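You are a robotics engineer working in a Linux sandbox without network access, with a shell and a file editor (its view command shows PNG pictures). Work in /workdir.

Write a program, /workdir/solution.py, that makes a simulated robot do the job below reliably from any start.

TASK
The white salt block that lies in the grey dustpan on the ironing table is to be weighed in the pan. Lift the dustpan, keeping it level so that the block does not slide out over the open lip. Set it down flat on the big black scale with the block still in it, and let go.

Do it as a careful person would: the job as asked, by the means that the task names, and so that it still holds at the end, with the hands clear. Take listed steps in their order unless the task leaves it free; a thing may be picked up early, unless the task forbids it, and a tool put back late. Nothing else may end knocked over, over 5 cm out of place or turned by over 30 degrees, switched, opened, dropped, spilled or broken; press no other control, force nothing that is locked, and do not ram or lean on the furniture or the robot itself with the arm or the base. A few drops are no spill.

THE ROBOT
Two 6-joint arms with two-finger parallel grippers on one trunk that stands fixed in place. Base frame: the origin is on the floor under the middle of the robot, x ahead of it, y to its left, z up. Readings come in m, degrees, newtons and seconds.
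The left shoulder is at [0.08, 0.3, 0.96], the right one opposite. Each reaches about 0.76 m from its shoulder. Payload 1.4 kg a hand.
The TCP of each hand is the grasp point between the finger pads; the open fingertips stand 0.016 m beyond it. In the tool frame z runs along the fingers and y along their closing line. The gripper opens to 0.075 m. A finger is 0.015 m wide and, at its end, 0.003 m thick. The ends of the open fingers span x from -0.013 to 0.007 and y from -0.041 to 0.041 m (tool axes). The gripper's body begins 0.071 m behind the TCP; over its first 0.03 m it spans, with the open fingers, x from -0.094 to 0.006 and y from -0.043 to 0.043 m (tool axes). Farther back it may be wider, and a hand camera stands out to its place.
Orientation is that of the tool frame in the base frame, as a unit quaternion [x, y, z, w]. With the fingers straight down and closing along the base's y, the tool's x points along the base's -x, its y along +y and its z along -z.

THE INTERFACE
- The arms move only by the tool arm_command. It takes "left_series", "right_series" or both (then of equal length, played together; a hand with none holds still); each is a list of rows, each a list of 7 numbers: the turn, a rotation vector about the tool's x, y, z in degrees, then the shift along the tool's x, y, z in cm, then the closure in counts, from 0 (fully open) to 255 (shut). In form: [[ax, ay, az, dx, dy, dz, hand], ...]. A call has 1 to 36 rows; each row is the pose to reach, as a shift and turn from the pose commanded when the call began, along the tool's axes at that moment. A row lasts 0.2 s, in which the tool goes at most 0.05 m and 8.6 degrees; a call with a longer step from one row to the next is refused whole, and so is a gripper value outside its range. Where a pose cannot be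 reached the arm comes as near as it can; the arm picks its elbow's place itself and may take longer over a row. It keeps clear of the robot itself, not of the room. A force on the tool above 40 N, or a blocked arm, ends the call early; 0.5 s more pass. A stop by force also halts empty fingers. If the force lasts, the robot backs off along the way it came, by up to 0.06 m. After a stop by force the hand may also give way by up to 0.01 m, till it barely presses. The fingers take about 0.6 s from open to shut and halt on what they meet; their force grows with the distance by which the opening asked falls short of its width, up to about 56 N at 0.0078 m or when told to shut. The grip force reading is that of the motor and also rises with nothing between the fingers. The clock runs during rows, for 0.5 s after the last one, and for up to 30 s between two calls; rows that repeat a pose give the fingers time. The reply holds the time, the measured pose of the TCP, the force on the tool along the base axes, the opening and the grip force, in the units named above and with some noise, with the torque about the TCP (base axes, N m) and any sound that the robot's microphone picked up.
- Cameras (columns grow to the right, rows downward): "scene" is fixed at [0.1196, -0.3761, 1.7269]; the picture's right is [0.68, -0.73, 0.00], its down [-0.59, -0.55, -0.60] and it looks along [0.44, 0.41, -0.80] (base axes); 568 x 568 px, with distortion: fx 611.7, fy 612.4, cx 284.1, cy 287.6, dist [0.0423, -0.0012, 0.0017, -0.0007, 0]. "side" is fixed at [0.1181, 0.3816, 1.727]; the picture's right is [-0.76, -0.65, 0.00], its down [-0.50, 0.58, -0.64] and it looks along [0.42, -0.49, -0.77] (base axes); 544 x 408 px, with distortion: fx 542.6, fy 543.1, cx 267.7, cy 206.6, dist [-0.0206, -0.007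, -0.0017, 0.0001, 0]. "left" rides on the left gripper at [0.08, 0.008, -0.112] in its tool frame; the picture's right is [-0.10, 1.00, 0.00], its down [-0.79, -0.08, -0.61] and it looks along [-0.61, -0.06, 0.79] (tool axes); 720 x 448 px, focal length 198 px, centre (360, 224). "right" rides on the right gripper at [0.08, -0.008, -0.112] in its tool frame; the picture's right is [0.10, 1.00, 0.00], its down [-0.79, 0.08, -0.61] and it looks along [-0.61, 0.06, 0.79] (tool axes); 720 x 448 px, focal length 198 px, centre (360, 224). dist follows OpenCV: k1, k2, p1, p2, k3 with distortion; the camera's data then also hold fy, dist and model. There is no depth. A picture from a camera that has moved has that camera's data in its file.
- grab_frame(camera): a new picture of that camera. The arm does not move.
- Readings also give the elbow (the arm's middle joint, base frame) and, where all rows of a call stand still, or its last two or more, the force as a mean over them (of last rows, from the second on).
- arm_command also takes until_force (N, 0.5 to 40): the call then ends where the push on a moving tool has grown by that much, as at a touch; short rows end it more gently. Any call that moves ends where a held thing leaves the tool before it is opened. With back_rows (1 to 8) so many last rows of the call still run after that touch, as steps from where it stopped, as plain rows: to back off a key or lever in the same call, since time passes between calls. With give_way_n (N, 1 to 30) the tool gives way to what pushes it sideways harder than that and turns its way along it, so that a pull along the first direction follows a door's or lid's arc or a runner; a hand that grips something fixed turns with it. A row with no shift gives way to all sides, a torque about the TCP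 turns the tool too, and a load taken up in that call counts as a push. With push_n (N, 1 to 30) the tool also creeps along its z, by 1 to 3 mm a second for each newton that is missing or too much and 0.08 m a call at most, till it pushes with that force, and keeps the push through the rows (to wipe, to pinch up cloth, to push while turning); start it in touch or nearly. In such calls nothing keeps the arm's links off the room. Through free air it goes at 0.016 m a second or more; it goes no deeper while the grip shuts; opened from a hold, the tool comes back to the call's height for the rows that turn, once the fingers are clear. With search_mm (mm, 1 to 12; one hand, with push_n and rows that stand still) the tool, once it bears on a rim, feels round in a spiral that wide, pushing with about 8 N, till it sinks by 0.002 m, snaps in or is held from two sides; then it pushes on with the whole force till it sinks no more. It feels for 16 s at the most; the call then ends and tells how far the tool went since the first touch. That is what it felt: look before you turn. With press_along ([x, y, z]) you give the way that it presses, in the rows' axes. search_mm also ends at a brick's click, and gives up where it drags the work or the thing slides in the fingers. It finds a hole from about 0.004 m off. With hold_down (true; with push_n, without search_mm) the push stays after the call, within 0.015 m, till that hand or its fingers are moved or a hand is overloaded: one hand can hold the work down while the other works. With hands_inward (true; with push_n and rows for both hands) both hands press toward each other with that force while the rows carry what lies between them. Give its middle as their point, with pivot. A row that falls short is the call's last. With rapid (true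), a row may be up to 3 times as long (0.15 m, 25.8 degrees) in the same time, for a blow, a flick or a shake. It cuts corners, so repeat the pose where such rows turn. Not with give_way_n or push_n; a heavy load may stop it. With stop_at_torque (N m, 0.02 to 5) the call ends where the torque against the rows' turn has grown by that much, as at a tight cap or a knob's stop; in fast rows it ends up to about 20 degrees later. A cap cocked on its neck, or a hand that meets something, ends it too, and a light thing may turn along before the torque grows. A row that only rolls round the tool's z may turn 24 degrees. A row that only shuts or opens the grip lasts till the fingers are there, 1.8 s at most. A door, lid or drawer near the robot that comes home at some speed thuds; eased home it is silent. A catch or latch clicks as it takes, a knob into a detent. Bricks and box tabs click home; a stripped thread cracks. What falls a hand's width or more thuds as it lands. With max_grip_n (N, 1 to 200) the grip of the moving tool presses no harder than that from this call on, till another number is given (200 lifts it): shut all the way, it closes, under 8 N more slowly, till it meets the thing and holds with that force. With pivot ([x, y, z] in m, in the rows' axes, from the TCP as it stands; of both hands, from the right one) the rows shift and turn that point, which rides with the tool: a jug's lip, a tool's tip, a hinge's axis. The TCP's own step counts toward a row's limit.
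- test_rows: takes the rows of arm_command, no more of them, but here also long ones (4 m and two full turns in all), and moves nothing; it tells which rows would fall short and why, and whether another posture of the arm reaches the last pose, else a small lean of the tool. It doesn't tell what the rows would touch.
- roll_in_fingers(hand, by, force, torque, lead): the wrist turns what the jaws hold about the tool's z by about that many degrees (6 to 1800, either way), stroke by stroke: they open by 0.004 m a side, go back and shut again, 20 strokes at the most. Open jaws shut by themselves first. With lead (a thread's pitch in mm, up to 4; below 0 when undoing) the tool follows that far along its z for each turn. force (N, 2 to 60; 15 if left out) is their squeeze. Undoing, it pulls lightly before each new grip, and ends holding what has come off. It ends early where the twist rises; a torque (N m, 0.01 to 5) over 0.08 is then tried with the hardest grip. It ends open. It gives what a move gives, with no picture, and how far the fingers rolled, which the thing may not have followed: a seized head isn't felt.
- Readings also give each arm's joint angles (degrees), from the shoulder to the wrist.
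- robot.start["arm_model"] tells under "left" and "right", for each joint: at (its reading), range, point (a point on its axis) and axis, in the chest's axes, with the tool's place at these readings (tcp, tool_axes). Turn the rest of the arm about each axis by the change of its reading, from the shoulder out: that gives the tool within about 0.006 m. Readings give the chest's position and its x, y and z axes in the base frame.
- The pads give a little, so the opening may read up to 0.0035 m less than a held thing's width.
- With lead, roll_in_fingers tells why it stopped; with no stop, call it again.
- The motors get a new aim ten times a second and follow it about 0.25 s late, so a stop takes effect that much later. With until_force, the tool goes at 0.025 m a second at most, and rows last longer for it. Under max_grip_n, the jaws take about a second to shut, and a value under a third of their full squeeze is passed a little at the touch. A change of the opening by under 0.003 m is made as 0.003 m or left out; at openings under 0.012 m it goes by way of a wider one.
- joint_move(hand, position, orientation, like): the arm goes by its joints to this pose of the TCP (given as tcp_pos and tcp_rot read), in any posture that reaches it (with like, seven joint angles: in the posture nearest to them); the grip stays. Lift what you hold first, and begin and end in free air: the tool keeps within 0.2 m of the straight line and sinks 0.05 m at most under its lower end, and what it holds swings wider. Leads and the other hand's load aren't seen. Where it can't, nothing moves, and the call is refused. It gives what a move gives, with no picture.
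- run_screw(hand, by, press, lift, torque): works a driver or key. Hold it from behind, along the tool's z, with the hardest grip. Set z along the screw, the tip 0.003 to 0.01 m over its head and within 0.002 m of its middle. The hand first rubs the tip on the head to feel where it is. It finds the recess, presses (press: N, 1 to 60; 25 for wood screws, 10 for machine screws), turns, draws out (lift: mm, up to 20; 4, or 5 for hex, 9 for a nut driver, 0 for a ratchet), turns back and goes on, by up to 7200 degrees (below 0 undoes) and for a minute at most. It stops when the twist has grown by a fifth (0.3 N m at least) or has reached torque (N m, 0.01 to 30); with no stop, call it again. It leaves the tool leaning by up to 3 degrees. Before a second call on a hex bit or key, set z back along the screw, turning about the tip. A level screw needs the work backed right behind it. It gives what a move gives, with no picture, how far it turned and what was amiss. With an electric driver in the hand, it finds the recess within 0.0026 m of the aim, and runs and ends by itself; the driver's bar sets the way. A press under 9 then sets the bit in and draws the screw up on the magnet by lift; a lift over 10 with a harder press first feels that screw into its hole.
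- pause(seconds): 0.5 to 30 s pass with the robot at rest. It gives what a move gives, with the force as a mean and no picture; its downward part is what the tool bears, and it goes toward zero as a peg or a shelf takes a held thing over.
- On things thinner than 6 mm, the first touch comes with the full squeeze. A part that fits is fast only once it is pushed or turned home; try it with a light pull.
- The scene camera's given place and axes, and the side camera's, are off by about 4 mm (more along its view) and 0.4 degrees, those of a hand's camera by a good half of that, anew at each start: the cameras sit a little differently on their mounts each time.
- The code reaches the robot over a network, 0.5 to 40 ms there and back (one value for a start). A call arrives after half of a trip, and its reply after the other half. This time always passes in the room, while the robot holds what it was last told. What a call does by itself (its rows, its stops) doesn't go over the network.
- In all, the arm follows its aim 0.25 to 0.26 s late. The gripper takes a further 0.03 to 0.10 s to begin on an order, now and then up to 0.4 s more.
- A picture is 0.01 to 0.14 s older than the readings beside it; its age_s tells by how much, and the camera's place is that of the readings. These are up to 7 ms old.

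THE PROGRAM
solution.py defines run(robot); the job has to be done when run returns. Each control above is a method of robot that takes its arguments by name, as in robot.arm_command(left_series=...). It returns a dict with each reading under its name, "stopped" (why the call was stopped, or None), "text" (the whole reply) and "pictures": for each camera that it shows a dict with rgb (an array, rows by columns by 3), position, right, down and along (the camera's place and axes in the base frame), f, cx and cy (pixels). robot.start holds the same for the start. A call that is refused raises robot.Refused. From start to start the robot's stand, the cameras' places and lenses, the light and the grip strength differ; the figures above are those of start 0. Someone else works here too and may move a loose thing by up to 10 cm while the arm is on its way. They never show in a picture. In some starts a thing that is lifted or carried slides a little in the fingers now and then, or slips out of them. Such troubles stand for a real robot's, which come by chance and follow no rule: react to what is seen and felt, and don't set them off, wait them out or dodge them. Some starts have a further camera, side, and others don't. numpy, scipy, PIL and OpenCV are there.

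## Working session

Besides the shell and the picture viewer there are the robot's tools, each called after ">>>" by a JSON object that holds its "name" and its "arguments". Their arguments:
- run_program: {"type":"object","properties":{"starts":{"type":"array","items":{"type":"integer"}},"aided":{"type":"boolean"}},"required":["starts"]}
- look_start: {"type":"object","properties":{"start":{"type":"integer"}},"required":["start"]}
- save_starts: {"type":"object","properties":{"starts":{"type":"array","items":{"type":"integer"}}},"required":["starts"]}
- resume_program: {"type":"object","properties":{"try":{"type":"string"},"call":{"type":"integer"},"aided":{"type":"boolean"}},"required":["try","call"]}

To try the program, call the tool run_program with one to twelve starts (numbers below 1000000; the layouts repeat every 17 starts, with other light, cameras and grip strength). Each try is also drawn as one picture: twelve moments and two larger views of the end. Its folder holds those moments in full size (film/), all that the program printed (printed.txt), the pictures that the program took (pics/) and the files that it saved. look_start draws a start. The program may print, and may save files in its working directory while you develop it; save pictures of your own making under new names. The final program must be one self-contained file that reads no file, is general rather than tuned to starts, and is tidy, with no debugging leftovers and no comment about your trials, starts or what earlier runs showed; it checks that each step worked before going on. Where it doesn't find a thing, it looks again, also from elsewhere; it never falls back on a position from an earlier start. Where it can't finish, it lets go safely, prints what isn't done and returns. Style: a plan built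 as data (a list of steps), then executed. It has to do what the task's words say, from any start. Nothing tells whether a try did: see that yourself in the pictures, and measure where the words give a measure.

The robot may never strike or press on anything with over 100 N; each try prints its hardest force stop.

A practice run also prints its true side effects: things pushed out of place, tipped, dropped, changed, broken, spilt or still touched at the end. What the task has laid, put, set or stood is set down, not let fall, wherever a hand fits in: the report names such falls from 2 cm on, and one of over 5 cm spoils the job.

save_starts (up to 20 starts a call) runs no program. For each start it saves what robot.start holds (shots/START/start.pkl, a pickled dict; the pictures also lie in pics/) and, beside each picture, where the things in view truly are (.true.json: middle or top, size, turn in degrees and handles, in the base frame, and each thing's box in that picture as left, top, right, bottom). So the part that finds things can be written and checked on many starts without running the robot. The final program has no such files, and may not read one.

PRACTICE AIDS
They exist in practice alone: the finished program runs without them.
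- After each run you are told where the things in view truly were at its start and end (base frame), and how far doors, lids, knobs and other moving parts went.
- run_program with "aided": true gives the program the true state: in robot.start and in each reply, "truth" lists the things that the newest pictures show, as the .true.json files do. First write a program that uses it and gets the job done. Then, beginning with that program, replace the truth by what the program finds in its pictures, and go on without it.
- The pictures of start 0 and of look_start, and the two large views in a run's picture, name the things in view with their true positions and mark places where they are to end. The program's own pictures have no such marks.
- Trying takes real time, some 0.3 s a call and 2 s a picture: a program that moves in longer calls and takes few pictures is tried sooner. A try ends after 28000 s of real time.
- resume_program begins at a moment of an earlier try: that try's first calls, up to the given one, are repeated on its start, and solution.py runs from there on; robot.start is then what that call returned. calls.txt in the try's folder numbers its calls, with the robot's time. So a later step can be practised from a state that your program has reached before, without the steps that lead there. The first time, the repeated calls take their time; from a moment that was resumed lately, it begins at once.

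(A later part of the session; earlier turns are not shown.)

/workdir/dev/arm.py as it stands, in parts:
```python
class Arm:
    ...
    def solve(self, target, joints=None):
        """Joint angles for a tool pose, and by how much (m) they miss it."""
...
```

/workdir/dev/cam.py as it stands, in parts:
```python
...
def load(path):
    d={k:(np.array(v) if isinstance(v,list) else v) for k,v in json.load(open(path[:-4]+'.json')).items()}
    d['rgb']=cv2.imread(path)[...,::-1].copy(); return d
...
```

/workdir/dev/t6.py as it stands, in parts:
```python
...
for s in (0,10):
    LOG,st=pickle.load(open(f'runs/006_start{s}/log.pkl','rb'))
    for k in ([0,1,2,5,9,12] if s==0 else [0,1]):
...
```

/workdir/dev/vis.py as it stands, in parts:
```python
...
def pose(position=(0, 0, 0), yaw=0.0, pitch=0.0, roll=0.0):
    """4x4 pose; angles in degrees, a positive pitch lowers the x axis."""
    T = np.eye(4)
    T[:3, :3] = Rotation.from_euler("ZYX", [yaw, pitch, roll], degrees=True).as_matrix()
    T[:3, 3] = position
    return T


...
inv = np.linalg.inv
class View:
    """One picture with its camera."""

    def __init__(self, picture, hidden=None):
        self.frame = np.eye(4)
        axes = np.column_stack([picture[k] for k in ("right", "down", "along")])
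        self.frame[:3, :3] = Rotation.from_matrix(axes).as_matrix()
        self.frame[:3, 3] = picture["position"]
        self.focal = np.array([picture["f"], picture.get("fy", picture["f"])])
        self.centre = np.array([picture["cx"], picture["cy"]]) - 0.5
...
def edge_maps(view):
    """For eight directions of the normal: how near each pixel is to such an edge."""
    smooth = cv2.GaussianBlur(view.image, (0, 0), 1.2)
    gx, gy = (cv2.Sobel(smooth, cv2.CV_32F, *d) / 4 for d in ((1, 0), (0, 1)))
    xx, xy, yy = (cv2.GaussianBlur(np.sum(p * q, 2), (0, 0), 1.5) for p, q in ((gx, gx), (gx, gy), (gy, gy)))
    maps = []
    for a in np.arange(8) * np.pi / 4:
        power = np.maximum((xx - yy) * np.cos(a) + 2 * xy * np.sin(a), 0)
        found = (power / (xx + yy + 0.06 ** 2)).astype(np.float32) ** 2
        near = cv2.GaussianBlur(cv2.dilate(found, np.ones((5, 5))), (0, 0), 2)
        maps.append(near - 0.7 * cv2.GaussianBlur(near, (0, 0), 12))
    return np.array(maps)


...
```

View /workdir/dev/v.png

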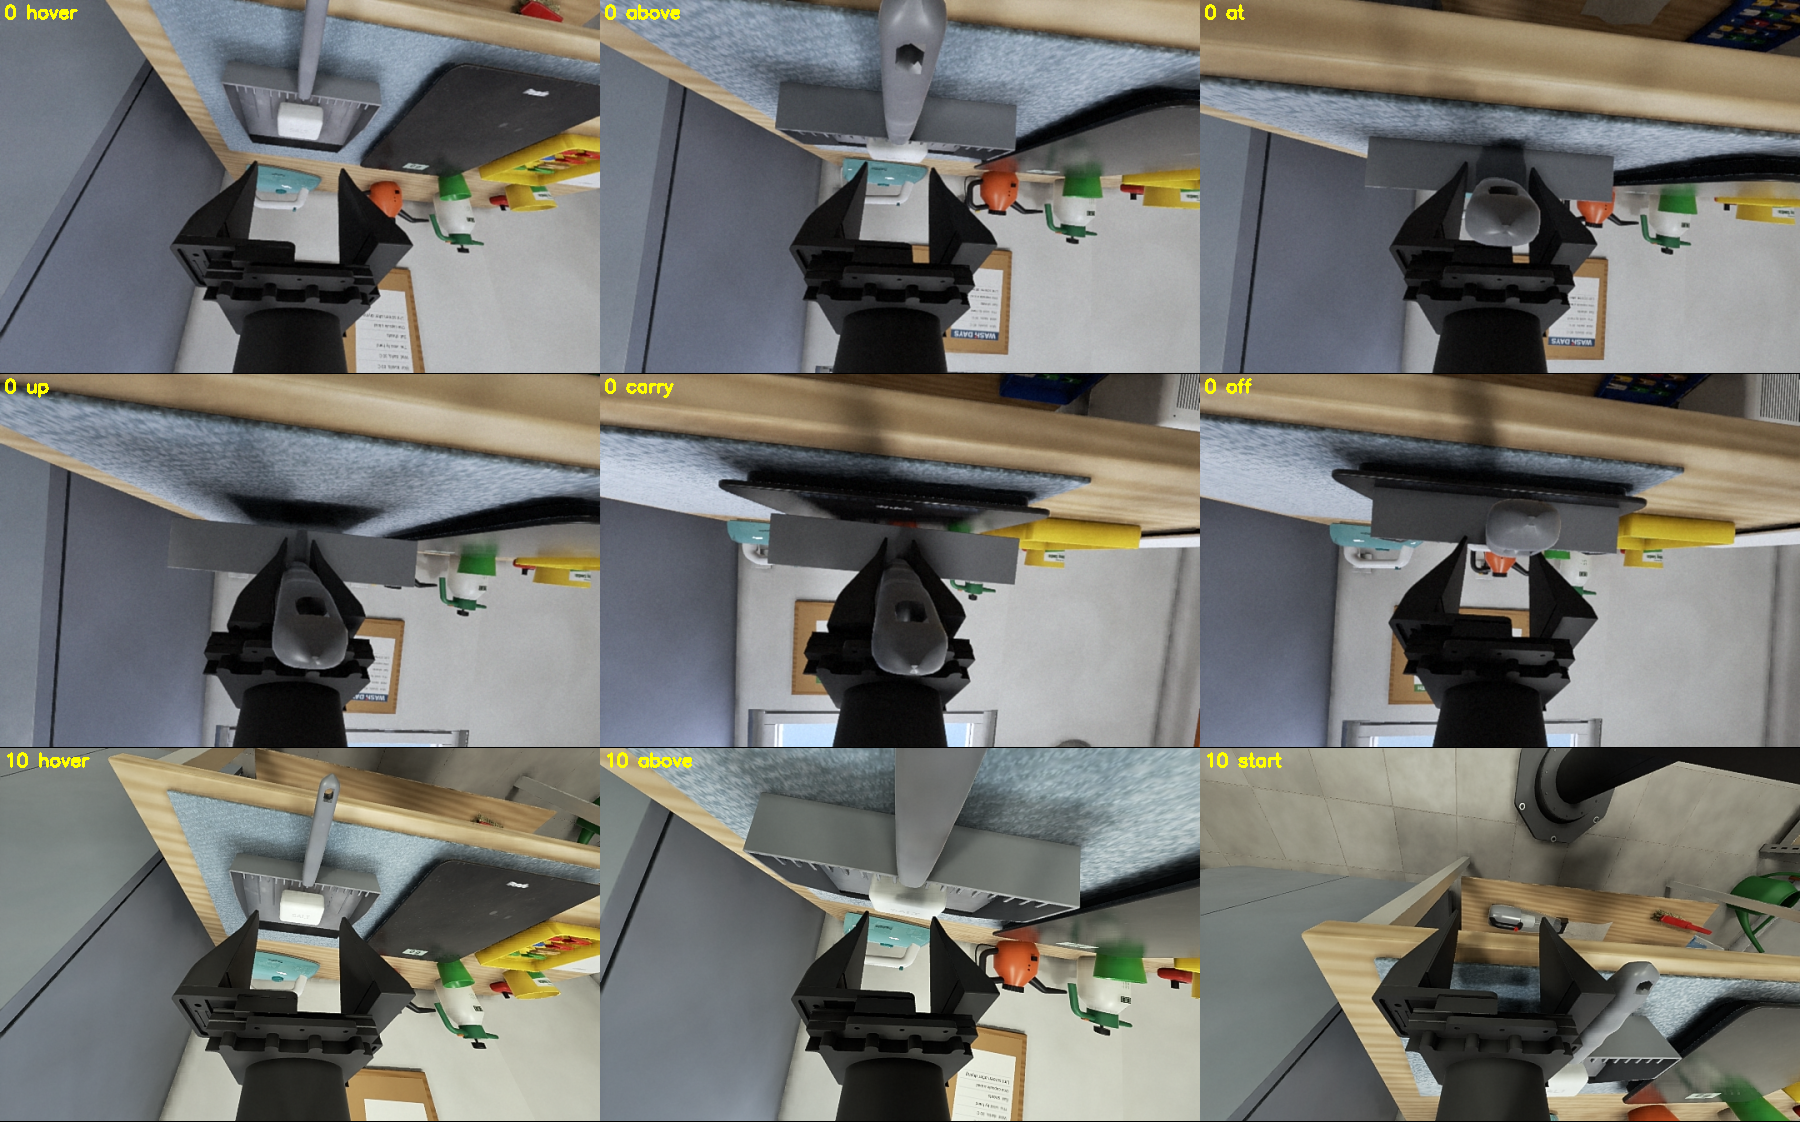

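```bash
cd /workdir; cat > dev/t7.py <<'E'
import pickle
LOG,st=pickle.load(open('runs/006_start0/log.pkl','rb'))
print(LOG[-1]['reply']['text']); print(LOG[-1]['reply'].keys()); print(st['arm_model']['right'])
LOG,st=pickle.load(open('runs/006_start10/log.pkl','rb'))
for k in (9,10): print(LOG[k]['reply']['text'][:700]); print()
print(LOG[0]['truth'].get('dustpan'), LOG[0]['truth'].get('salt block'), LOG[0]['truth'].get('bathroom scale'))
E
python dev/t7.py; head -20 runs/006_start0/calls.txt; cat dev/t3.py; python -c "
import numpy, scipy, cv2; print(numpy.__version__, scipy.__version__, cv2.__version__)"
```

```text
time_s: 41.3
left_tcp_pos: [0.1795, 0.4592, 0.9795]
left_tcp_rot: [-0.422, 0.907, 0.0, 0.001]
left_wrist_force: [-0.6, -1.3, -1.3]
left_torque: [-0.01, -0.01, 0.0]
left_width: 0.075
left_grip_force: 0.0
left_joint angles: [-52.5, -6.4, 0.0, 110.8, 75.5, 90.0, -2.6]
left_elbow: [0.0541, 0.2921, 1.222]
right_tcp_pos: [0.4193, 0.1667, 0.9657]
right_tcp_rot: [0.009, 0.907, 0.019, 0.42]
right_wrist_force: [-2.1, -3.4, -0.6]
right_torque: [0.01, -0.06, 0.01]
right_width: 0.0576
right_grip_force: 0.1
right_joint angles: [60.5, 62.9, 0.0, 20.0, 65.4, 130.6, 49.6]
right_elbow: [0.186, -0.078, 1.0801]
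right hand out of reach, approached as far as the arm can: row 3 (row 3: the arm can't take that pose from this posture; short by 0.028 m and 0.0 degrees)
right joints allow a turn about the tool's z of: [60.0, 0.0]
chest position: [0.0001, -0.0001, 0.9602]
chest axes: [[1.0, 0.0, 0.0], [0.0, 1.0, 0.0], [0.0, 0.0, 1.0]]
dict_keys(['stopped', 'text', 'time_s', 'left_tcp_pos', 'left_tcp_rot', 'left_wrist_force', 'left_torque', 'left_width', 'left_grip_force', 'left_joint angles', 'left_elbow', 'right_tcp_pos', 'right_tcp_rot', 'right_wrist_force', 'right_torque', 'right_width', 'right_grip_force', 'right_joint angles', 'right_elbow', 'right hand out of reach, approached as far as the arm can', "right joints allow a turn about the tool's z of", 'chest position', 'chest axes', 'truth'])
{'at': [0.25, 7.91, 0.0, 118.42, 53.64, 90.45, -0.24], 'range': [[-148.0, 173.0], [-88.0, 118.0], [0.0, 0.0], [2.0, 175.0], [-88.0, 88.0], [2.0, 178.0], [-118.0, 118.0]], 'point': [[0.06, -0.3, -0.0409], [0.08, -0.2999, 0.0], [0.08, -0.2999, 0.0], [0.1163, -0.2997, 0.2615], [0.3492, -0.2987, 0.1647], [0.3888, -0.2986, 0.0907], [0.3493, -0.299, 0.0554]], 'axis': [[0.0, 0.0, 1.0], [-0.0044, 1.0, 0.0], [0.0, 0.0, 0.0], [-0.0044, 1.0, 0.0], [-0.0044, 1.0, 0.0], [-1.0, -0.0044, -0.0007], [0.0007, -0.0079, -1.0]], 'slides': [False, False, False, False, False, False, False], 'tcp': [0.3054, -0.3004, -0.0756], 'tool_axes': [[-1.0, -0.0085, -0.0007], [-0.0085, 0.9999, -0.0079], [0.0007, -0.0079, -1.0]]}
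time_s: 36.6
left_tcp_pos: [0.1795, 0.4596, 0.9798]
left_tcp_rot: [-0.421, 0.907, 0.0, -0.001]
left_wrist_force: [-0.4, -0.8, -1.3]
left_torque: [-0.01, 0.03, -0.01]
left_width: 0.075
left_grip_force: 0.0
left_joint angles: [-52.5, -6.2, 0.0, 110.5, 75.8, 90.1, -2.7]
left_elbow: [0.055, 0.2931, 1.2221]
right_tcp_pos: [0.4119, 0.0877, 1.0259]
right_tcp_rot: [0.158, 0.854, -0.072, 0.491]
right_wrist_force: [-2.6, -8.1, -2.7]
right_torque: [0.35, -0.22, 0.02]
right_width: 0.0
right_grip_force: 38.1
right_joint angles: [60.9, 56.0, 0.0, 21.5, 85.6, 147.9, 72.5]
right_elbow: [0.1761, -0.0909, 1.1081]
right hand out of reach, approached as far as the arm can: row 3 (row 3: joint 4 at its end (1 is

time_s: 38.5
left_tcp_pos: [0.1796, 0.4596, 0.9799]
left_tcp_rot: [-0.421, 0.907, 0.0, -0.001]
left_wrist_force: [-1.3, -1.7, -1.0]
left_torque: [0.01, 0.05, 0.01]
left_width: 0.075
left_grip_force: 0.1
left_joint angles: [-52.5, -6.2, 0.0, 110.5, 75.8, 90.1, -2.7]
left_elbow: [0.055, 0.2931, 1.2221]
right_tcp_pos: [0.3994, 0.0888, 1.0009]
right_tcp_rot: [0.132, 0.861, -0.104, 0.481]
right_wrist_force: [2.8, 6.5, 1.2]
right_torque: [-0.02, 0.05, 0.02]
right_width: 0.0
right_grip_force: 37.4
right_joint angles: [62.3, 57.0, 0.0, 25.1, 86.6, 148.3, 73.3]
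right_elbow: [0.1719, -0.086, 1.1042]
right hand out of reach, approached as far as the arm can: row 6 (row 6: joint 4 at its end (1 is at th

{'name': 'dustpan', 'centre': [0.472, -0.22, 0.918], 'size': [0.343, 0.245, 0.064], 'yaw': 0.0, 'tilt': 0, 'foot_top_z': [0.886, 0.95], 'handles': [[0.353, -0.22, 0.935]]} {'name': 'salt block', 'centre': [0.51, -0.22, 0.912], 'size': [0.085, 0.055, 0.045], 'yaw': 90.0, 'tilt': 0, 'foot_top_z': [0.889, 0.935]} {'name': 'bathroom scale', 'centre': [0.52, 0.12, 0.898], 'size': [0.3, 0.3, 0.024], 'yaw': 90.0, 'tilt': 0, 'foot_top_z': [0.886, 0.91]}
1 1.8 s arm_command
2 5.1 s arm_command
3 7.0 s arm_command
4 9.9 s arm_command
5 9.9 s grab_frame
6 10.7 s grab_frame
7 10.7 s grab_frame
8 12.6 s arm_command
9 14.1 s arm_command
10 14.2 s grab_frame
11 16.7 s arm_command
12 16.7 s grab_frame
13 17.5 s arm_command
14 19.0 s arm_command
15 19.0 s grab_frame
16 19.1 s grab_frame
17 19.1 s grab_frame
18 22.5 s arm_command
19 22.5 s grab_frame
20 24.1 s arm_command
import sys,time; sys.path.insert(0,'dev')
import pickle; from draw import *
np.set_printoptions(precision=4,suppress=True)
PAN=make_pan(); ims=[]
L,s=pickle.load(open('runs/006_start10/log.pkl','rb'))
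for e in L[:2]:
    v=View(e['pics']['right']); T,sc=fit([v],PAN,pose([.428,-.22,.886]),[.02,.02,.02,5,5,5],(20,16,12,10,8,6,4,3,2,2)); print(T[:3,3],angles(T),sc)
    ims.append(draw(v,[(PAN,e['pan']),(PAN,T)],2,False))
L,s=pickle.load(open('runs/006_start0/log.pkl','rb'))
for e in L:
    if e['tag'] in('up','carry','off'): v=View(e['pics']['right']); ims.append(draw(v,[(PAN,e['pan'])],2,False))
sheet(ims,2,'dev/v.png',(800,498))
2.3.5 1.16.1 4.12.0
```

```bash
cd /workdir; cat > dev/p1.py <<'E'
"""Weigh the salt block in its dustpan: carry the pan level by its handle and set it down on the scale.

The room cameras tell where pan and scale are and how level the pan is, the hand camera how the pan
stands to the fingers. Both work by matching edge models of the two things to the pictures.
"""
from functools import cached_property

import cv2
import numpy as np
from numpy.linalg import inv, norm
from scipy.spatial.transform import Rotation


class Trouble(Exception):
    """A step did not work."""


# ---------------------------------------------------------------- poses

def pose(position=(0, 0, 0), yaw=0.0, pitch=0.0, roll=0.0):
    """4x4 pose; angles in degrees, a positive pitch lowers the x axis."""
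    T = np.eye(4)
    T[:3, :3] = Rotation.from_euler("ZYX", [yaw, pitch, roll], degrees=True).as_matrix()
    T[:3, 3] = position
    return T


def apply(T, points):
    return np.asarray(points, float) @ T[:3, :3].T + T[:3, 3]


def gap(start, end):
    """Shift (m) and turn (rotation vector, degrees) from one pose to another, along the base axes."""
    turn = Rotation.from_matrix(end[:3, :3] @ start[:3, :3].T)
    return np.r_[end[:3, 3] - start[:3, 3], turn.as_rotvec(degrees=True)]


def shifted(T, way):
    """The pose that lies such a gap away."""
    moved = pose(T[:3, 3] + way[:3])
    moved[:3, :3] = Rotation.from_rotvec(way[3:], degrees=True).as_matrix() @ T[:3, :3]
    return moved


def near(a, b, distance, degrees):
    way = gap(a, b)
    return norm(way[:3]) < distance and norm(way[3:]) < degrees


def heading(T):
    return np.degrees(np.arctan2(T[1, 0], T[0, 0]))


def tilt(T):
    return np.degrees(np.arccos(min(1.0, T[2, 2])))


def levelled(T):
    return pose(T[:3, 3], heading(T))


# ---------------------------------------------------------------- what the things look like

class Shape:
    """Edges to match, flat faces that hide them, and an optional rounded bar (an array of rings)."""

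    def __init__(self, lines, faces=(), bar=None):
        points, tangents = [], []
        for line in lines:
            line = np.array(line, float)
            for a, b in zip(line[:-1], line[1:]):
                count = max(1, round(norm(b - a) / 0.006))
                points += [a + (b - a) * (k + 0.5) / count for k in range(count)]
                tangents += [(b - a) / norm(b - a)] * count
        self.points, self.tangents, self.bar = np.array(points), np.array(tangents), bar
        self.faces = []
        for face in faces:
            face = np.array(face, float)
            normal = np.cross(face[1] - face[0], face[2] - face[0])
            normal /= norm(normal)
            self.faces.append((face, normal, np.cross(normal, np.roll(face, -1, 0) - face)))

    def bar_outline(self, eye):
        """Points where the line of sight grazes the bar, with tangents."""
        rings = self.bar
        normals = np.cross(np.roll(rings, -1, 1) - np.roll(rings, 1, 1), np.gradient(rings, axis=0))
        facing = np.sum(normals * (eye - rings), -1)
        following = np.roll(facing, -1, 1)
        i, j = np.nonzero(facing * following < 0)
        share = (facing[i, j] / (facing[i, j] - following[i, j]))[:, None]
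        points = rings[i, j] + share * (np.roll(rings, -1, 1)[i, j] - rings[i, j])
        tangents = np.cross(normals[i, j], eye - points)
        return points, tangents / norm(tangents, axis=1, keepdims=True)

    def visible(self, eye):
        """The edge points, with tangents, that the shape itself does not hide from an eye."""
        points, tangents = self.points, self.tangents
        if self.bar is not None:
            points, tangents = map(np.vstack, zip((points, tangents), self.bar_outline(eye)))
        rays, clear = eye - points, np.ones(len(points), bool)
        for face, normal, inward in self.faces:
            height = (face[0] - points) @ normal
            reach = height / (rays @ normal + 1e-12)
            inside = np.all((points + reach[:, None] * rays) @ inward.T > np.sum(face * inward, 1), 1)
            clear &= ~(inside & (reach > 0) & (np.abs(height) > 0.0005))
        return points[clear], tangents[clear]


PAN_LENGTH, PAN_HALF_WIDTH, PAN_WALL = 0.215, 0.121, 0.047
PAN_MIDDLE = np.array([PAN_LENGTH / 2, 0, 0])
PAN_CORNERS = np.array([(x, y, 0) for x in (0, PAN_LENGTH) for y in (-PAN_HALF_WIDTH, PAN_HALF_WIDTH)])
BLOCK_SIZE = (0.055, 0.085, 0.045)
SCALE_HALF_WIDTH, SCALE_HEIGHT = 0.1485, 0.024


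def pan_shape():
    """Origin: the middle of the back wall's foot; x runs to the lip."""
    w, h = PAN_HALF_WIDTH, PAN_WALL
    back_foot, back_top, band, lip = (
        [(x, -w, z), (x, w, z)] for x, z in ((0, 0), (0, h), (0.17, 0.006), (PAN_LENGTH, 0.001)))
    sides = [[(0.2045, y, 0), (0, y, 0), (0, y, h), (0.0515, y, h), (0.2045, y, 0.003)] for y in (-w, w)]
    toes = [[(0.2045, y, 0.001), (PAN_LENGTH, y, 0.001)] for y in (-w, w)]
    floor = [(0, -w, 0.002), (0.17, -w, 0.002), (0.17, w, 0.002), (0, w, 0.002)]
    block_top = [(0.052, -0.044, 0.05), (0.112, -0.044, 0.05), (0.112, 0.044, 0.05), (0.052, 0.044, 0.05)]

    x = np.r_[np.linspace(0, -0.11, 23), np.linspace(-0.113, -0.126, 6)][:, None]
    taper = np.interp(x, [-0.126, -0.122, -0.113], [0.15, 0.7, 1])
    wide = taper * np.interp(-x, [0, 0.05, 0.11], [0.0115, 0.012, 0.0105])
    around = np.linspace(0, 2 * np.pi, 32, endpoint=False) + 0.05
    across, up = (np.sign(v) * np.abs(v) ** 0.75 for v in (np.cos(around), np.sin(around)))
    handle = np.stack(np.broadcast_arrays(x, wide * across, 0.041 - 0.11 * x + 0.0102 * taper * up), -1)
    core = 0.2 * handle.mean(1, keepdims=True) + 0.8 * handle
    handle_faces = [core[[0, 22, 22, 0], [0, 0, 16, 16]], core[[0, 22, 22, 0], [8, 8, 24, 24]], core[22, ::4]]

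    faces = [back_foot + back_top[::-1], *sides, floor, block_top, *handle_faces]
    return Shape([back_foot, back_top, band, lip, *sides, *toes], faces, handle)


def scale_shape():
    """Origin: the middle of the top; x runs to the display."""
    radius = 0.022
    arc = [(SCALE_HALF_WIDTH - radius * (1 - np.cos(a)), SCALE_HALF_WIDTH - radius * (1 - np.sin(a)), 0)
           for a in np.linspace(0, np.pi / 2, 5)]
    rim = [point for yaw in (0, 90, 180, 270) for point in apply(pose(yaw=yaw), arc)]
    display = [(0.0935, -0.0305, 0), (0.1185, -0.0305, 0), (0.1185, 0.0305, 0), (0.0935, 0.0305, 0)]
    return Shape([rim + rim[:1], display + display[:1]])


PAN, SCALE = pan_shape(), scale_shape()


# ---------------------------------------------------------------- finding them in pictures

class View:
    """One picture with its camera."""

    def __init__(self, picture):
        axes = np.column_stack([picture[key] for key in ("right", "down", "along")])
        self.axes = Rotation.from_matrix(axes).as_matrix()
        self.eye = np.array(picture["position"], float)
        self.focal = np.array([picture["f"], picture.get("fy", picture["f"])])
        self.centre = np.array([picture["cx"], picture["cy"]]) - 0.5
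        self.dist = picture.get("dist")
        light = np.log(cv2.GaussianBlur(np.asarray(picture["rgb"], np.float32), (0, 0), 0.7) + 25)
        self.image = np.dstack([light.mean(2), 1.5 * (light[..., 2] - light[..., 0])])   # brightness, blueness
        self.free = np.pad(np.ones(np.array(light.shape[:2]) - 6, np.uint8), 3)

    def project(self, points):
        p = (points - self.eye) @ self.axes
        x, y = (p[..., k] / np.maximum(p[..., 2], 1e-3) for k in (0, 1))
        if self.dist is not None:
            k1, k2, p1, p2, k3 = self.dist
            r = np.minimum(x * x + y * y, 1.0)
            gain = 1 + r * (k1 + r * (k2 + r * k3)) + 2 * (p1 * y + p2 * x)
            x, y = x * gain + p2 * r, y * gain + p1 * r
        return np.stack([x, y], -1) * self.focal + self.centre

    def hide(self, points, margin):
        """Disregard the part of the picture that a body round these points covers."""
        offsets = margin * np.array([(np.cos(a), np.sin(a), 0) for a in np.arange(8) * np.pi / 4]) @ self.axes.T
        uv = self.project((np.asarray(points)[:, None] + offsets).reshape(-1, 3))
        cv2.fillConvexPoly(self.free, cv2.convexHull(np.int32(np.clip(uv, -5000, 5000))), 0)

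    def index(self, uv):
        """Rows and columns of the nearest pixels."""
        return tuple(np.clip(uv[..., 1 - k] + 0.5, 0, size - 1).astype(int) for k, size in enumerate(self.free.shape))

    def sample(self, uv):
        grid = uv.reshape(len(uv), -1, 2).astype(np.float32)
        return cv2.remap(self.image, grid, None, cv2.INTER_LINEAR, borderMode=cv2.BORDER_REPLICATE).reshape(uv.shape)

    @cached_property
    def edge_maps(self):
        """For eight directions of the normal: how near each pixel is to such an edge."""
        smooth = cv2.GaussianBlur(self.image, (0, 0), 1.2)
        gx, gy = (cv2.Sobel(smooth, cv2.CV_32F, *order) / 4 for order in ((1, 0), (0, 1)))
        xx, xy, yy = (cv2.GaussianBlur(np.sum(p * q, 2), (0, 0), 1.5) for p, q in ((gx, gx), (gx, gy), (gy, gy)))
        maps = []
        for a in np.arange(8) * np.pi / 4:
            power = np.maximum((xx - yy) * np.cos(a) + 2 * xy * np.sin(a), 0)
            edges = (power / (xx + yy + 0.06 ** 2)).astype(np.float32) ** 2
            close = cv2.GaussianBlur(cv2.dilate(edges, np.ones((5, 5))), (0, 0), 2)
            maps.append(close - 0.7 * cv2.blur(close, (41, 41)))
        return np.array(maps)

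    def nearest_edges(self, uv, tangents, reach):
        """Offset (px) of the likeliest edge across each tangent, and how clear it is (0 to 1)."""
        steps = np.arange(-reach - 2, reach + 2.5)
        grid = (uv[:, None, None] + steps[:, None, None] * across(tangents)[:, None, None]
                + np.arange(-3, 4)[:, None] * tangents[:, None, None])
        profile = self.sample(grid).mean(2)
        slope = norm(profile[:, 2:] - profile[:, :-2], axis=2)
        left, middle, right = slope[:, :-2], slope[:, 1:-1], slope[:, 2:]
        peak = (middle >= left) & (middle > right)
        offset = steps[2:-2] + 0.5 * (right - left) * peak / np.maximum(2 * middle - left - right, 1e-9)
        clarity = peak * middle ** 2 / (middle ** 2 + 0.1 ** 2)
        best = np.arange(len(uv)), np.argmax(clarity * np.sqrt(middle) * np.exp(-(offset / reach) ** 2), 1)
        return offset[best], clarity[best]


def across(vectors):
    return vectors[..., ::-1] * [1, -1]


class Match:
    """Matches a shape to a view near a guessed pose.

    A change of the guess is a shift and a turn about the pivot, along the shape's axes and in units
    of the doubt (three lengths in m, three angles in degrees).
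    """

    def __init__(self, view, shape, guess, doubt, pivot):
        self.view, self.shape, self.guess = view, shape, guess
        self.doubt, self.pivot = np.array(doubt), np.array(pivot)

    def pose(self, change):
        return self.guess @ shifted(pose(self.pivot), change * self.doubt) @ pose(-self.pivot)

    def pixels(self, points, changes):
        changes = np.atleast_2d(changes) * self.doubt
        turns = Rotation.from_rotvec(-changes[:, 3:], degrees=True).as_matrix()
        return self.view.project(apply(self.guess, (points - self.pivot) @ turns + self.pivot + changes[:, None, :3]))

    def edges(self, change):
        return self.shape.visible(apply(inv(self.pose(change)), self.view.eye))

    def outline(self, change):
        """Pixels of the edge points, their tangents, weights, and how they move across with the change."""
        points, tangents = self.edges(change)
        uv, *nudged = self.pixels(points, change + 1e-4 * np.eye(7, 6, -1))
        along = self.pixels(points + 0.001 * tangents, change)[0] - uv
        length = norm(along, axis=1) + 1e-9
        along /= length[:, None]
        return uv, along, np.minimum(1, length / 0.5), np.sum((nudged - uv) * across(along), 2).T / 1e-4

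    def seeds(self):
        """The guess, and the most promising of many changes spread over the doubt."""
        seeds = [np.zeros(6)]
        uv, _, weight, J = self.outline(seeds[0])
        J = J[self.view.free[self.view.index(uv)] > 0] if self.view.free[self.view.index(uv)].sum() > 25 else J
        stretch = np.linalg.svd(J / np.sqrt(len(J)), compute_uv=False)
        batches = int(np.clip(4 * np.prod(np.maximum(1, stretch / 1.5)) / 2000, 1, 100))
        changes = np.random.default_rng(0).uniform(-1, 1, (batches, 2000, 6))
        every = max(1, len(uv) // 70)
        points, tangents = (array[::every] for array in self.edges(seeds[0]))
        ratings = []
        for batch in changes:
            uv = self.pixels(points, batch)
            along = self.pixels(points + 0.002 * tangents, batch) - uv
            direction = np.round(np.arctan2(along[..., 0], -along[..., 1]) * 8 / np.pi).astype(int) % 8
            index = self.view.index(uv)
            ratings.append((self.view.edge_maps[(direction, *index)] * self.view.free[index]) @ weight[::every])
        for change in changes.reshape(-1, 6)[np.argsort(-np.concatenate(ratings))[:300]]:
            if len(seeds) < min(4 + batches, 16) and all(norm(J @ (change - seed)) > 3 * np.sqrt(len(J)) for seed in seeds):
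                seeds.append(change)
        return seeds

    def refine(self, change):
        """Draw the outline onto the edges; returns a score (0 to 1) and the pose."""
        for reach in (10, 8, 6, 4, 3, 2, 2):
            uv, tangents, weight, J = self.outline(change)
            shown = self.view.free[self.view.index(uv)] > 0
            if np.sum(weight * shown) < 20:
                return 0.0, self.guess
            offset, clarity = self.view.nearest_edges(uv, tangents, reach)
            clarity, step = clarity * weight * shown, np.zeros(6)
            for _ in range(6):
                trust = clarity / (1 + ((offset - J @ step) / (0.4 * reach)) ** 2) ** 2 / reach ** 2
                step = np.linalg.solve(J.T @ (trust[:, None] * J) + 2 * np.eye(6), J.T @ (trust * offset) - 2 * change)
            change = change + step
        matched = np.sum(clarity * np.exp(-((offset - J @ step) / 1.5) ** 2))
        beyond = np.sum(np.maximum(np.abs(change) - 1, 0) ** 2)
        return matched / np.sum(weight * np.where(shown, 1, 0.25)) - 0.1 * beyond, self.pose(change)

    def best(self):
        return max(map(self.refine, self.seeds()), key=lambda result: result[0])
E
cat > dev/draw2.py <<'E'
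import numpy as np, cv2
def draw(M, pic, items, view=None, z=2, crop=True):
    view = view or M.View(pic)
    im=np.asarray(pic['rgb'])[...,::-1].copy(); im[view.free==0]=im[view.free==0]*.6+(60,0,0)
    im=cv2.resize(im,None,fx=z,fy=z,interpolation=cv2.INTER_CUBIC); allp=[]
    for k,(shape,T) in enumerate(items):
        if T is None: continue
        uv=M.Match(view,shape,T,np.ones(6),np.zeros(3)).outline(np.zeros(6))[0]; uv=uv[np.all(np.abs(uv)<3000,1)]; allp.append(uv)
        for u in uv: cv2.circle(im,tuple(map(int,np.round((u+.5)*z-.5))),1+(z>1 and not crop),[(0,0,255),(0,255,0),(255,0,255),(0,255,255)][k%4],-1)
    if crop and allp:
        a=np.vstack(allp)
        lo=np.maximum(a.min(0)-20,0)*z; hi=np.maximum((a.max(0)+20)*z,lo+40)
        c=im[int(lo[1]):int(hi[1]),int(lo[0]):int(hi[0])]
        if c.size: im=c
    return im
def sheet(ims,cols,path,size=(560,420),labels=None):
    out=[]
    for k,im in enumerate(ims):
        s=min(size[0]/im.shape[1],size[1]/im.shape[0]); im=cv2.resize(im,None,fx=s,fy=s,interpolation=cv2.INTER_AREA)
        c=np.zeros((size[1],size[0],3),np.uint8); c[:im.shape[0],:im.shape[1]]=im[:size[1],:size[0]]
        if labels: cv2.putText(c,str(labels[k]),(4,18),0,0.55,(0,255,255),2)
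        out.append(c)
    while len(out)%cols: out.append(out[0]*0)
    cv2.imwrite(path,np.vstack([np.hstack(out[i:i+cols]) for i in range(0,len(out),cols)]))
E
cat > dev/t8.py <<'E'
import sys,time,pickle; sys.path.insert(0,'dev')
import p1 as M; from p1 import *; from draw2 import *
np.set_printoptions(precision=1,suppress=True,linewidth=160)
for s in (0,10):
    LOG,st=pickle.load(open(f'runs/006_start{s}/log.pkl','rb'))
    for e in (LOG[:4] if s==0 else LOG[:2]):
        P=pose(np.array(e['truth']['dustpan']['centre'])-[.044,0,.032]) 
        tool=pose(e['reply']['right_tcp_pos']); tcp=apply(inv(P),tool[:3,3])
        v=View(e['pics']['right']); t=time.time(); m=Match(v,PAN,P,(.035,.03,.03,9,15,9),tcp); sd=m.seeds(); t1=time.time()-t
        res=sorted(map(m.refine,sd),key=lambda r:-r[0]); T=res[0][1]
        print(s,e['tag'],len(sd),round(t1,1),round(time.time()-t,1),gap(P@pose(tcp),T@pose(tcp))*[1e3,1e3,1e3,1,1,1],[(round(r[0],2),int(near(r[1],T,.01,3))) for r in res].__repr__().replace('np.float64',''))
E
python dev/t8.py
```

```text
0 hover 16 2.0 2.3 [ 2.8 -2.2 -6.5  1.6  2.4 -0.9] [((0.72), 1), ((0.72), 1), ((0.72), 1), ((0.72), 1), ((0.72), 1), ((0.72), 1), ((0.72), 1), ((0.72), 1), ((0.72), 1), ((0.72), 1), ((0.72), 1), ((0.72), 1), ((0.53), 0), ((0.53), 0), ((0.46), 0), ((0.42), 0)]
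0 above 16 2.8 3.1 [ 3.5 -1.9 -5.2  1.6  2.4 -0.4] [((0.65), 1), ((0.65), 1), ((0.65), 1), ((0.65), 1), ((0.65), 1), ((0.65), 1), ((0.53), 0), ((0.48), 0), ((0.48), 0), ((0.47), 1), ((0.47), 1), ((0.44), 0), ((0.44), 0), ((0.43), 0), ((0.42), 0), ((0.38), 0)]
0 at 16 1.9 2.2 [ 1.1 -2.2 -5.8  2.1  1.  -0. ] [((0.71), 1), ((0.7), 1), ((0.69), 1), ((0.66), 1), ((0.63), 1), ((0.62), 1), ((0.62), 1), ((0.6), 1), ((0.59), 1), ((0.57), 0), ((0.51), 1), ((0.5), 1), ((0.5), 1), ((0.48), 1), ((0.47), 0), ((0.45), 1)]
0 grip 16 2.0 2.4 [ 3.3 -2.8 -6.1  1.8  1.2 -0.4] [((0.74), 1), ((0.74), 1), ((0.74), 1), ((0.74), 1), ((0.74), 1), ((0.74), 1), ((0.74), 1), ((0.74), 1), ((0.74), 1), ((0.74), 1), ((0.7), 1), ((0.61), 1), ((0.54), 1), ((0.44), 0), ((0.43), 1), ((0.36), 0)]
10 hover 16 1.8 2.1 [  0.   11.7  18.8   1.2 -10.5  -2.3] [((0.76), 1), ((0.76), 1), ((0.76), 1), ((0.76), 1), ((0.76), 1), ((0.76), 1), ((0.76), 1), ((0.76), 1), ((0.76), 1), ((0.51), 0), ((0.51), 0), ((0.51), 0), ((0.51), 0), ((0.48), 0), ((0.47), 0), ((0.17), 0)]
10 above 16 2.6 2.9 [35.2 12.7 23.4  3.5  6.2 -2.3] [((0.52), 1), ((0.49), 0), ((0.47), 0), ((0.44), 0), ((0.44), 0), ((0.43), 0), ((0.41), 0), ((0.41), 0), ((0.41), 0), ((0.41), 0), ((0.41), 0), ((0.41), 0), ((0.41), 0), ((0.41), 0), ((0.41), 0), ((0.15), 0)]
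```

```bash
cd /workdir; cat > dev/t9.py <<'E'
import sys,time,pickle; sys.path.insert(0,'dev')
import p1 as M; from p1 import *; from draw2 import *
np.set_printoptions(precision=1,suppress=True,linewidth=160)
def toolof(r):
    T=pose(r['right_tcp_pos']); T[:3,:3]=Rotation.from_quat(r['right_tcp_rot']).as_matrix(); return T
ims=[]
for s in (0,10):
    LOG,st=pickle.load(open(f'runs/006_start{s}/log.pkl','rb')); skew=np.eye(4)
    for k,e in enumerate(LOG[:4] if s==0 else LOG[:2]):
        P=pose(np.array(e['truth']['dustpan']['centre'])-[.044,0,.032]) 
        tool=toolof(e['reply']); G=tool@inv(tool@skew)@P; tcp=apply(inv(G),tool[:3,3])
        v=View(e['pics']['right']); t=time.time(); m=Match(v,PAN,G,(.035,.03,.03,9,15,9) if k==0 else (.012,.012,.012,4,4,4),tcp); sd=m.seeds(); t1=time.time()-t
        res=sorted(map(m.refine,sd),key=lambda r:-r[0]); T=res[0][1]
        print(s,e['tag'],len(sd),round(t1,1),round(time.time()-t,1),gap(G@pose(tcp),T@pose(tcp))*[1e3,1e3,1e3,1,1,1],' '.join('%.2f%s'%(r[0],'' if near(r[1],T,.01,3) else 'x') for r in res))
        skew=inv(tool)@P@inv(T)@tool
        ims.append(draw(M,e['pics']['right'],[(PAN,T)],crop=False))
sheet(ims,2,'dev/v.png',(800,498))
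E
python dev/t9.py
```

```text
0 hover 16 2.0 2.3 [ 2.8 -2.2 -6.5  1.6  2.4 -0.9] 0.72 0.72 0.72 0.72 0.72 0.72 0.72 0.72 0.72 0.72 0.72 0.72 0.53x 0.53x 0.46x 0.42x
0 above 10 0.2 0.4 [-1.   0.3  0.2 -0.2  0.1 -0. ] 0.65 0.65 0.65 0.65 0.65 0.65 0.65 0.65 0.65 0.65
0 at 16 0.5 0.7 [-1.  -0.8 -1.1  0.2 -1.2 -0.1] 0.69 0.69 0.69 0.69 0.68 0.61 0.61 0.61 0.61 0.59 0.56 0.56 0.56 0.56 0.52 0.52
0 grip 16 0.7 1.0 [ 0.4 -0.2  0.1 -0.1 -0.1  0. ] 0.74 0.74 0.74 0.74 0.74 0.74 0.74 0.74 0.74 0.74 0.74 0.74 0.74 0.74 0.74 0.74
10 hover 16 1.8 2.1 [  0.   11.7  18.8   1.2 -10.5  -2.3] 0.76 0.76 0.76 0.76 0.76 0.76 0.76 0.76 0.76 0.51x 0.51x 0.51x 0.51x 0.48x 0.47x 0.17x
10 above 16 0.6 0.9 [-6.1  1.2 19.5  2.3  0.4 -1.2] 0.70 0.70 0.70 0.70 0.70 0.70 0.70 0.70 0.70 0.70 0.70 0.70 0.70 0.70 0.61 0.18x
```

View /workdir/dev/v.png

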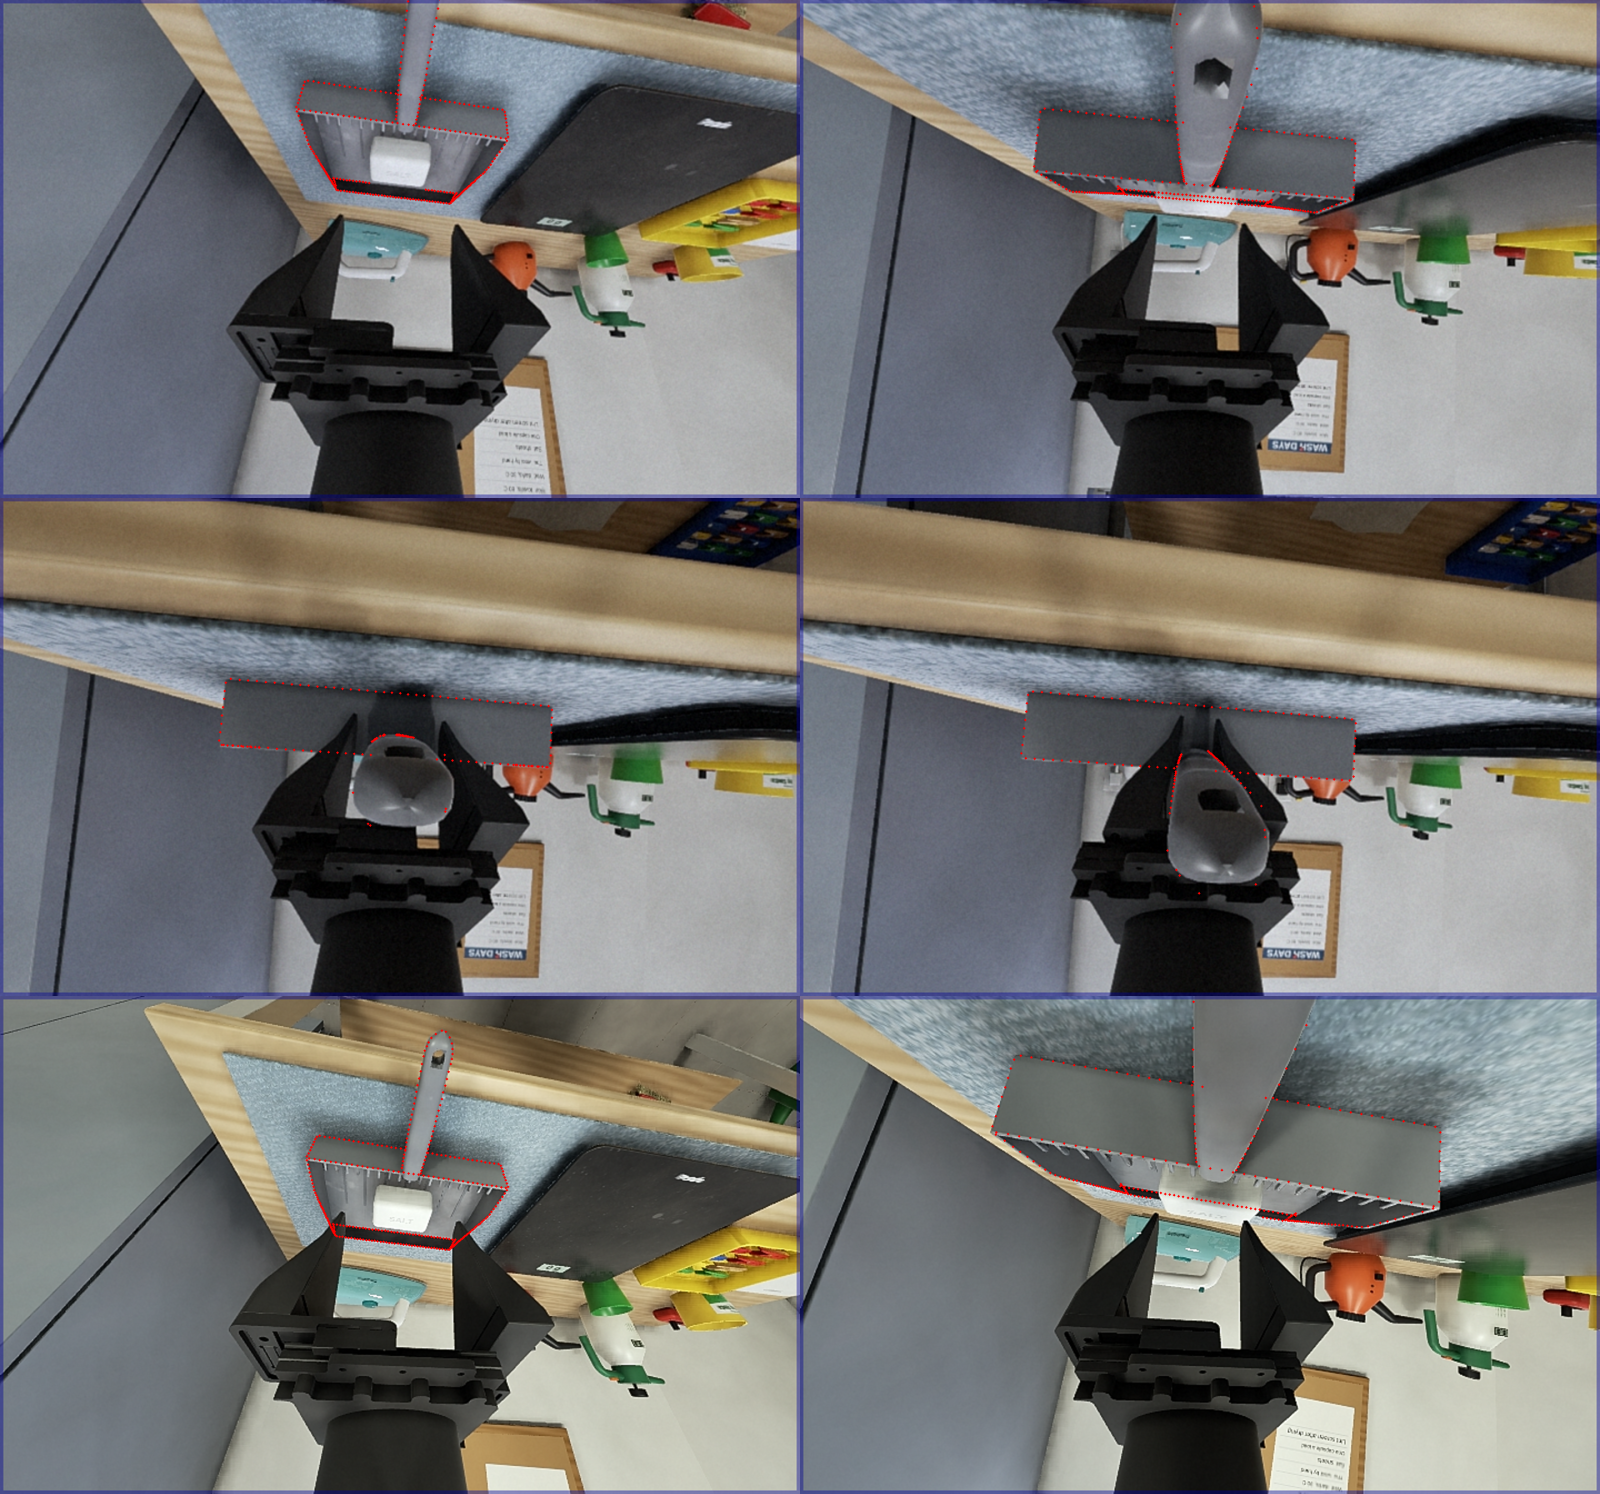

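```bash
cd /workdir; cat > dev/t10.py <<'E'
import sys,time,pickle,types; sys.path.insert(0,'dev')
import p1 as M; from p1 import *; from draw2 import *
ns={}; exec(open('dev/vis.py').read()+open('dev/arm.py').read(),ns)
np.set_printoptions(precision=1,suppress=True,linewidth=160)
def toolof(r):
    T=pose(r['right_tcp_pos']); T[:3,:3]=Rotation.from_quat(r['right_tcp_rot']).as_matrix(); return T
for s in (0,10):
    LOG,st=pickle.load(open(f'runs/006_start{s}/log.pkl','rb')); skew=np.eye(4)
    A=ns['Arm'](types.SimpleNamespace(start=st),'right')
    P=pose(np.array(LOG[0]['truth']['dustpan']['centre'])-[.044,0,.032]) 
    for k,e in enumerate(LOG[:4]+LOG[-2:] if s==0 else LOG[:2]):
        P=pose(np.array(e['truth']['dustpan']['centre'])-[.044,0,.032],e['truth']['dustpan']['yaw']) 
        tool=toolof(e['reply']); G=tool@inv(tool@skew)@P; tcp=apply(inv(G),tool[:3,3])
        v=View(e['pics']['right']); sc,T=Match(v,PAN,G,(.035,.03,.03,9,15,9) if k==0 else (.02,.02,.02,4,4,4),tcp).best()
        true=P@inv(T)@tool; skew=inv(tool)@true; A.reply=e['reply']
        print(s,e['tag'],round(sc,2),'err',gap(tool,true)*[1e3,1e3,1e3,1,1,1],'pan read',T[:3,3]*1000,'q',A.joints,'dq',A.solve(true)[0]-A.solve(tool)[0])
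    if s==10:
        e=dict(pics=st['pictures'],reply=st); tool=toolof(st); G=tool@inv(tool@skew)@P; tcp=apply(inv(G),tool[:3,3])
        v=View(e['pics']['right']); sc,T=Match(v,PAN,G,(.03,.03,.03,6,6,6),tcp).best();true=P@inv(T)@tool; A.reply=st
        print(s,'start',round(sc,2),'err',gap(tool,true)*[1e3,1e3,1e3,1,1,1],'pan read',T[:3,3]*1000,'q',A.joints,'dq',A.solve(true)[0]-A.solve(tool)[0])
E
python dev/t10.py
```

```text
0 hover 0.72 err [-3.1  2.3  6.3 -1.6 -2.4  0.9] pan read [ 472.3 -167.3  877.6] q [ 21.5  13.7  64.9  73.5 100.   18.9] dq [ 1.6 -1.8  1.4 -1.3  2.4 -0.5]
0 above 0.65 err [-3.7  2.   5.  -1.6 -2.4  0.4] pan read [ 477.9 -169.6  879.9] q [ 23.1   2.4 113.7  19.  106.6  18.2] dq [ 1.6 -1.8  2.  -2.   2.6 -1. ]
0 at 0.69 err [-2.8  2.7  6.1 -1.8 -1.2  0.4] pan read [ 480.  -171.7  879.3] q [ 22.7   6.3 123.8   3.6 105.7  17.4] dq [ 1.5 -1.   0.3  0.1  2.3 -0.8]
0 grip 0.74 err [-3.3  3.   6.  -1.8 -1.2  0.4] pan read [ 480.8 -172.3  879.6] q [ 22.2   7.  125.8   0.4 105.4  16.5] dq [ 1.5 -1.1  0.4  0.1  2.2 -0.8]
0 unload 0.73 err [-6.5  7.3  1.5 -1.5 -1.3  1.4] pan read [443.8 166.9 907.9] q [ 60.5  60.   32.5  56.7 131.4  49.5] dq [ 1.3  1.6 -2.8  1.   1.6 -1.3]
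0 off 0.82 err [-5.4  6.7  1.  -1.5 -2.3  1.2] pan read [441.1 168.2 908.1] q [ 60.5  62.9  20.   65.4 130.6  49.6] dq [ 1.5 -0.8  2.5 -2.6  2.4 -1.7]
10 hover 0.76 err [ -2.9 -12.2 -18.3  -1.2  10.5   2.3] pan read [ 463.6 -206.9  917.6] q [16.  -0.5 82.3 70.5 97.8 14. ] dq [-3.1  7.4 -5.8  8.4 -3.4 -4.4]
10 above 0.75 err [  6.8 -15.2 -37.6  -3.2  10.2   2.7] pan read [ 435.9 -199.5  920.6] q [ 21.2  -6.4 119.6  15.3 112.6  15.2] dq [-4.   7.9 -4.6  5.9 -5.  -4.5]
10 start 0.38 err [ 2.3  4.7 -3.4  2.3  9.   0.7] pan read [ 425.5 -225.8  903.7] q [ -0.4   7.6 117.4  53.3  90.8  -0.1] dq [-0.2  9.1 -8.3  8.2 -2.2 -1. ]
```

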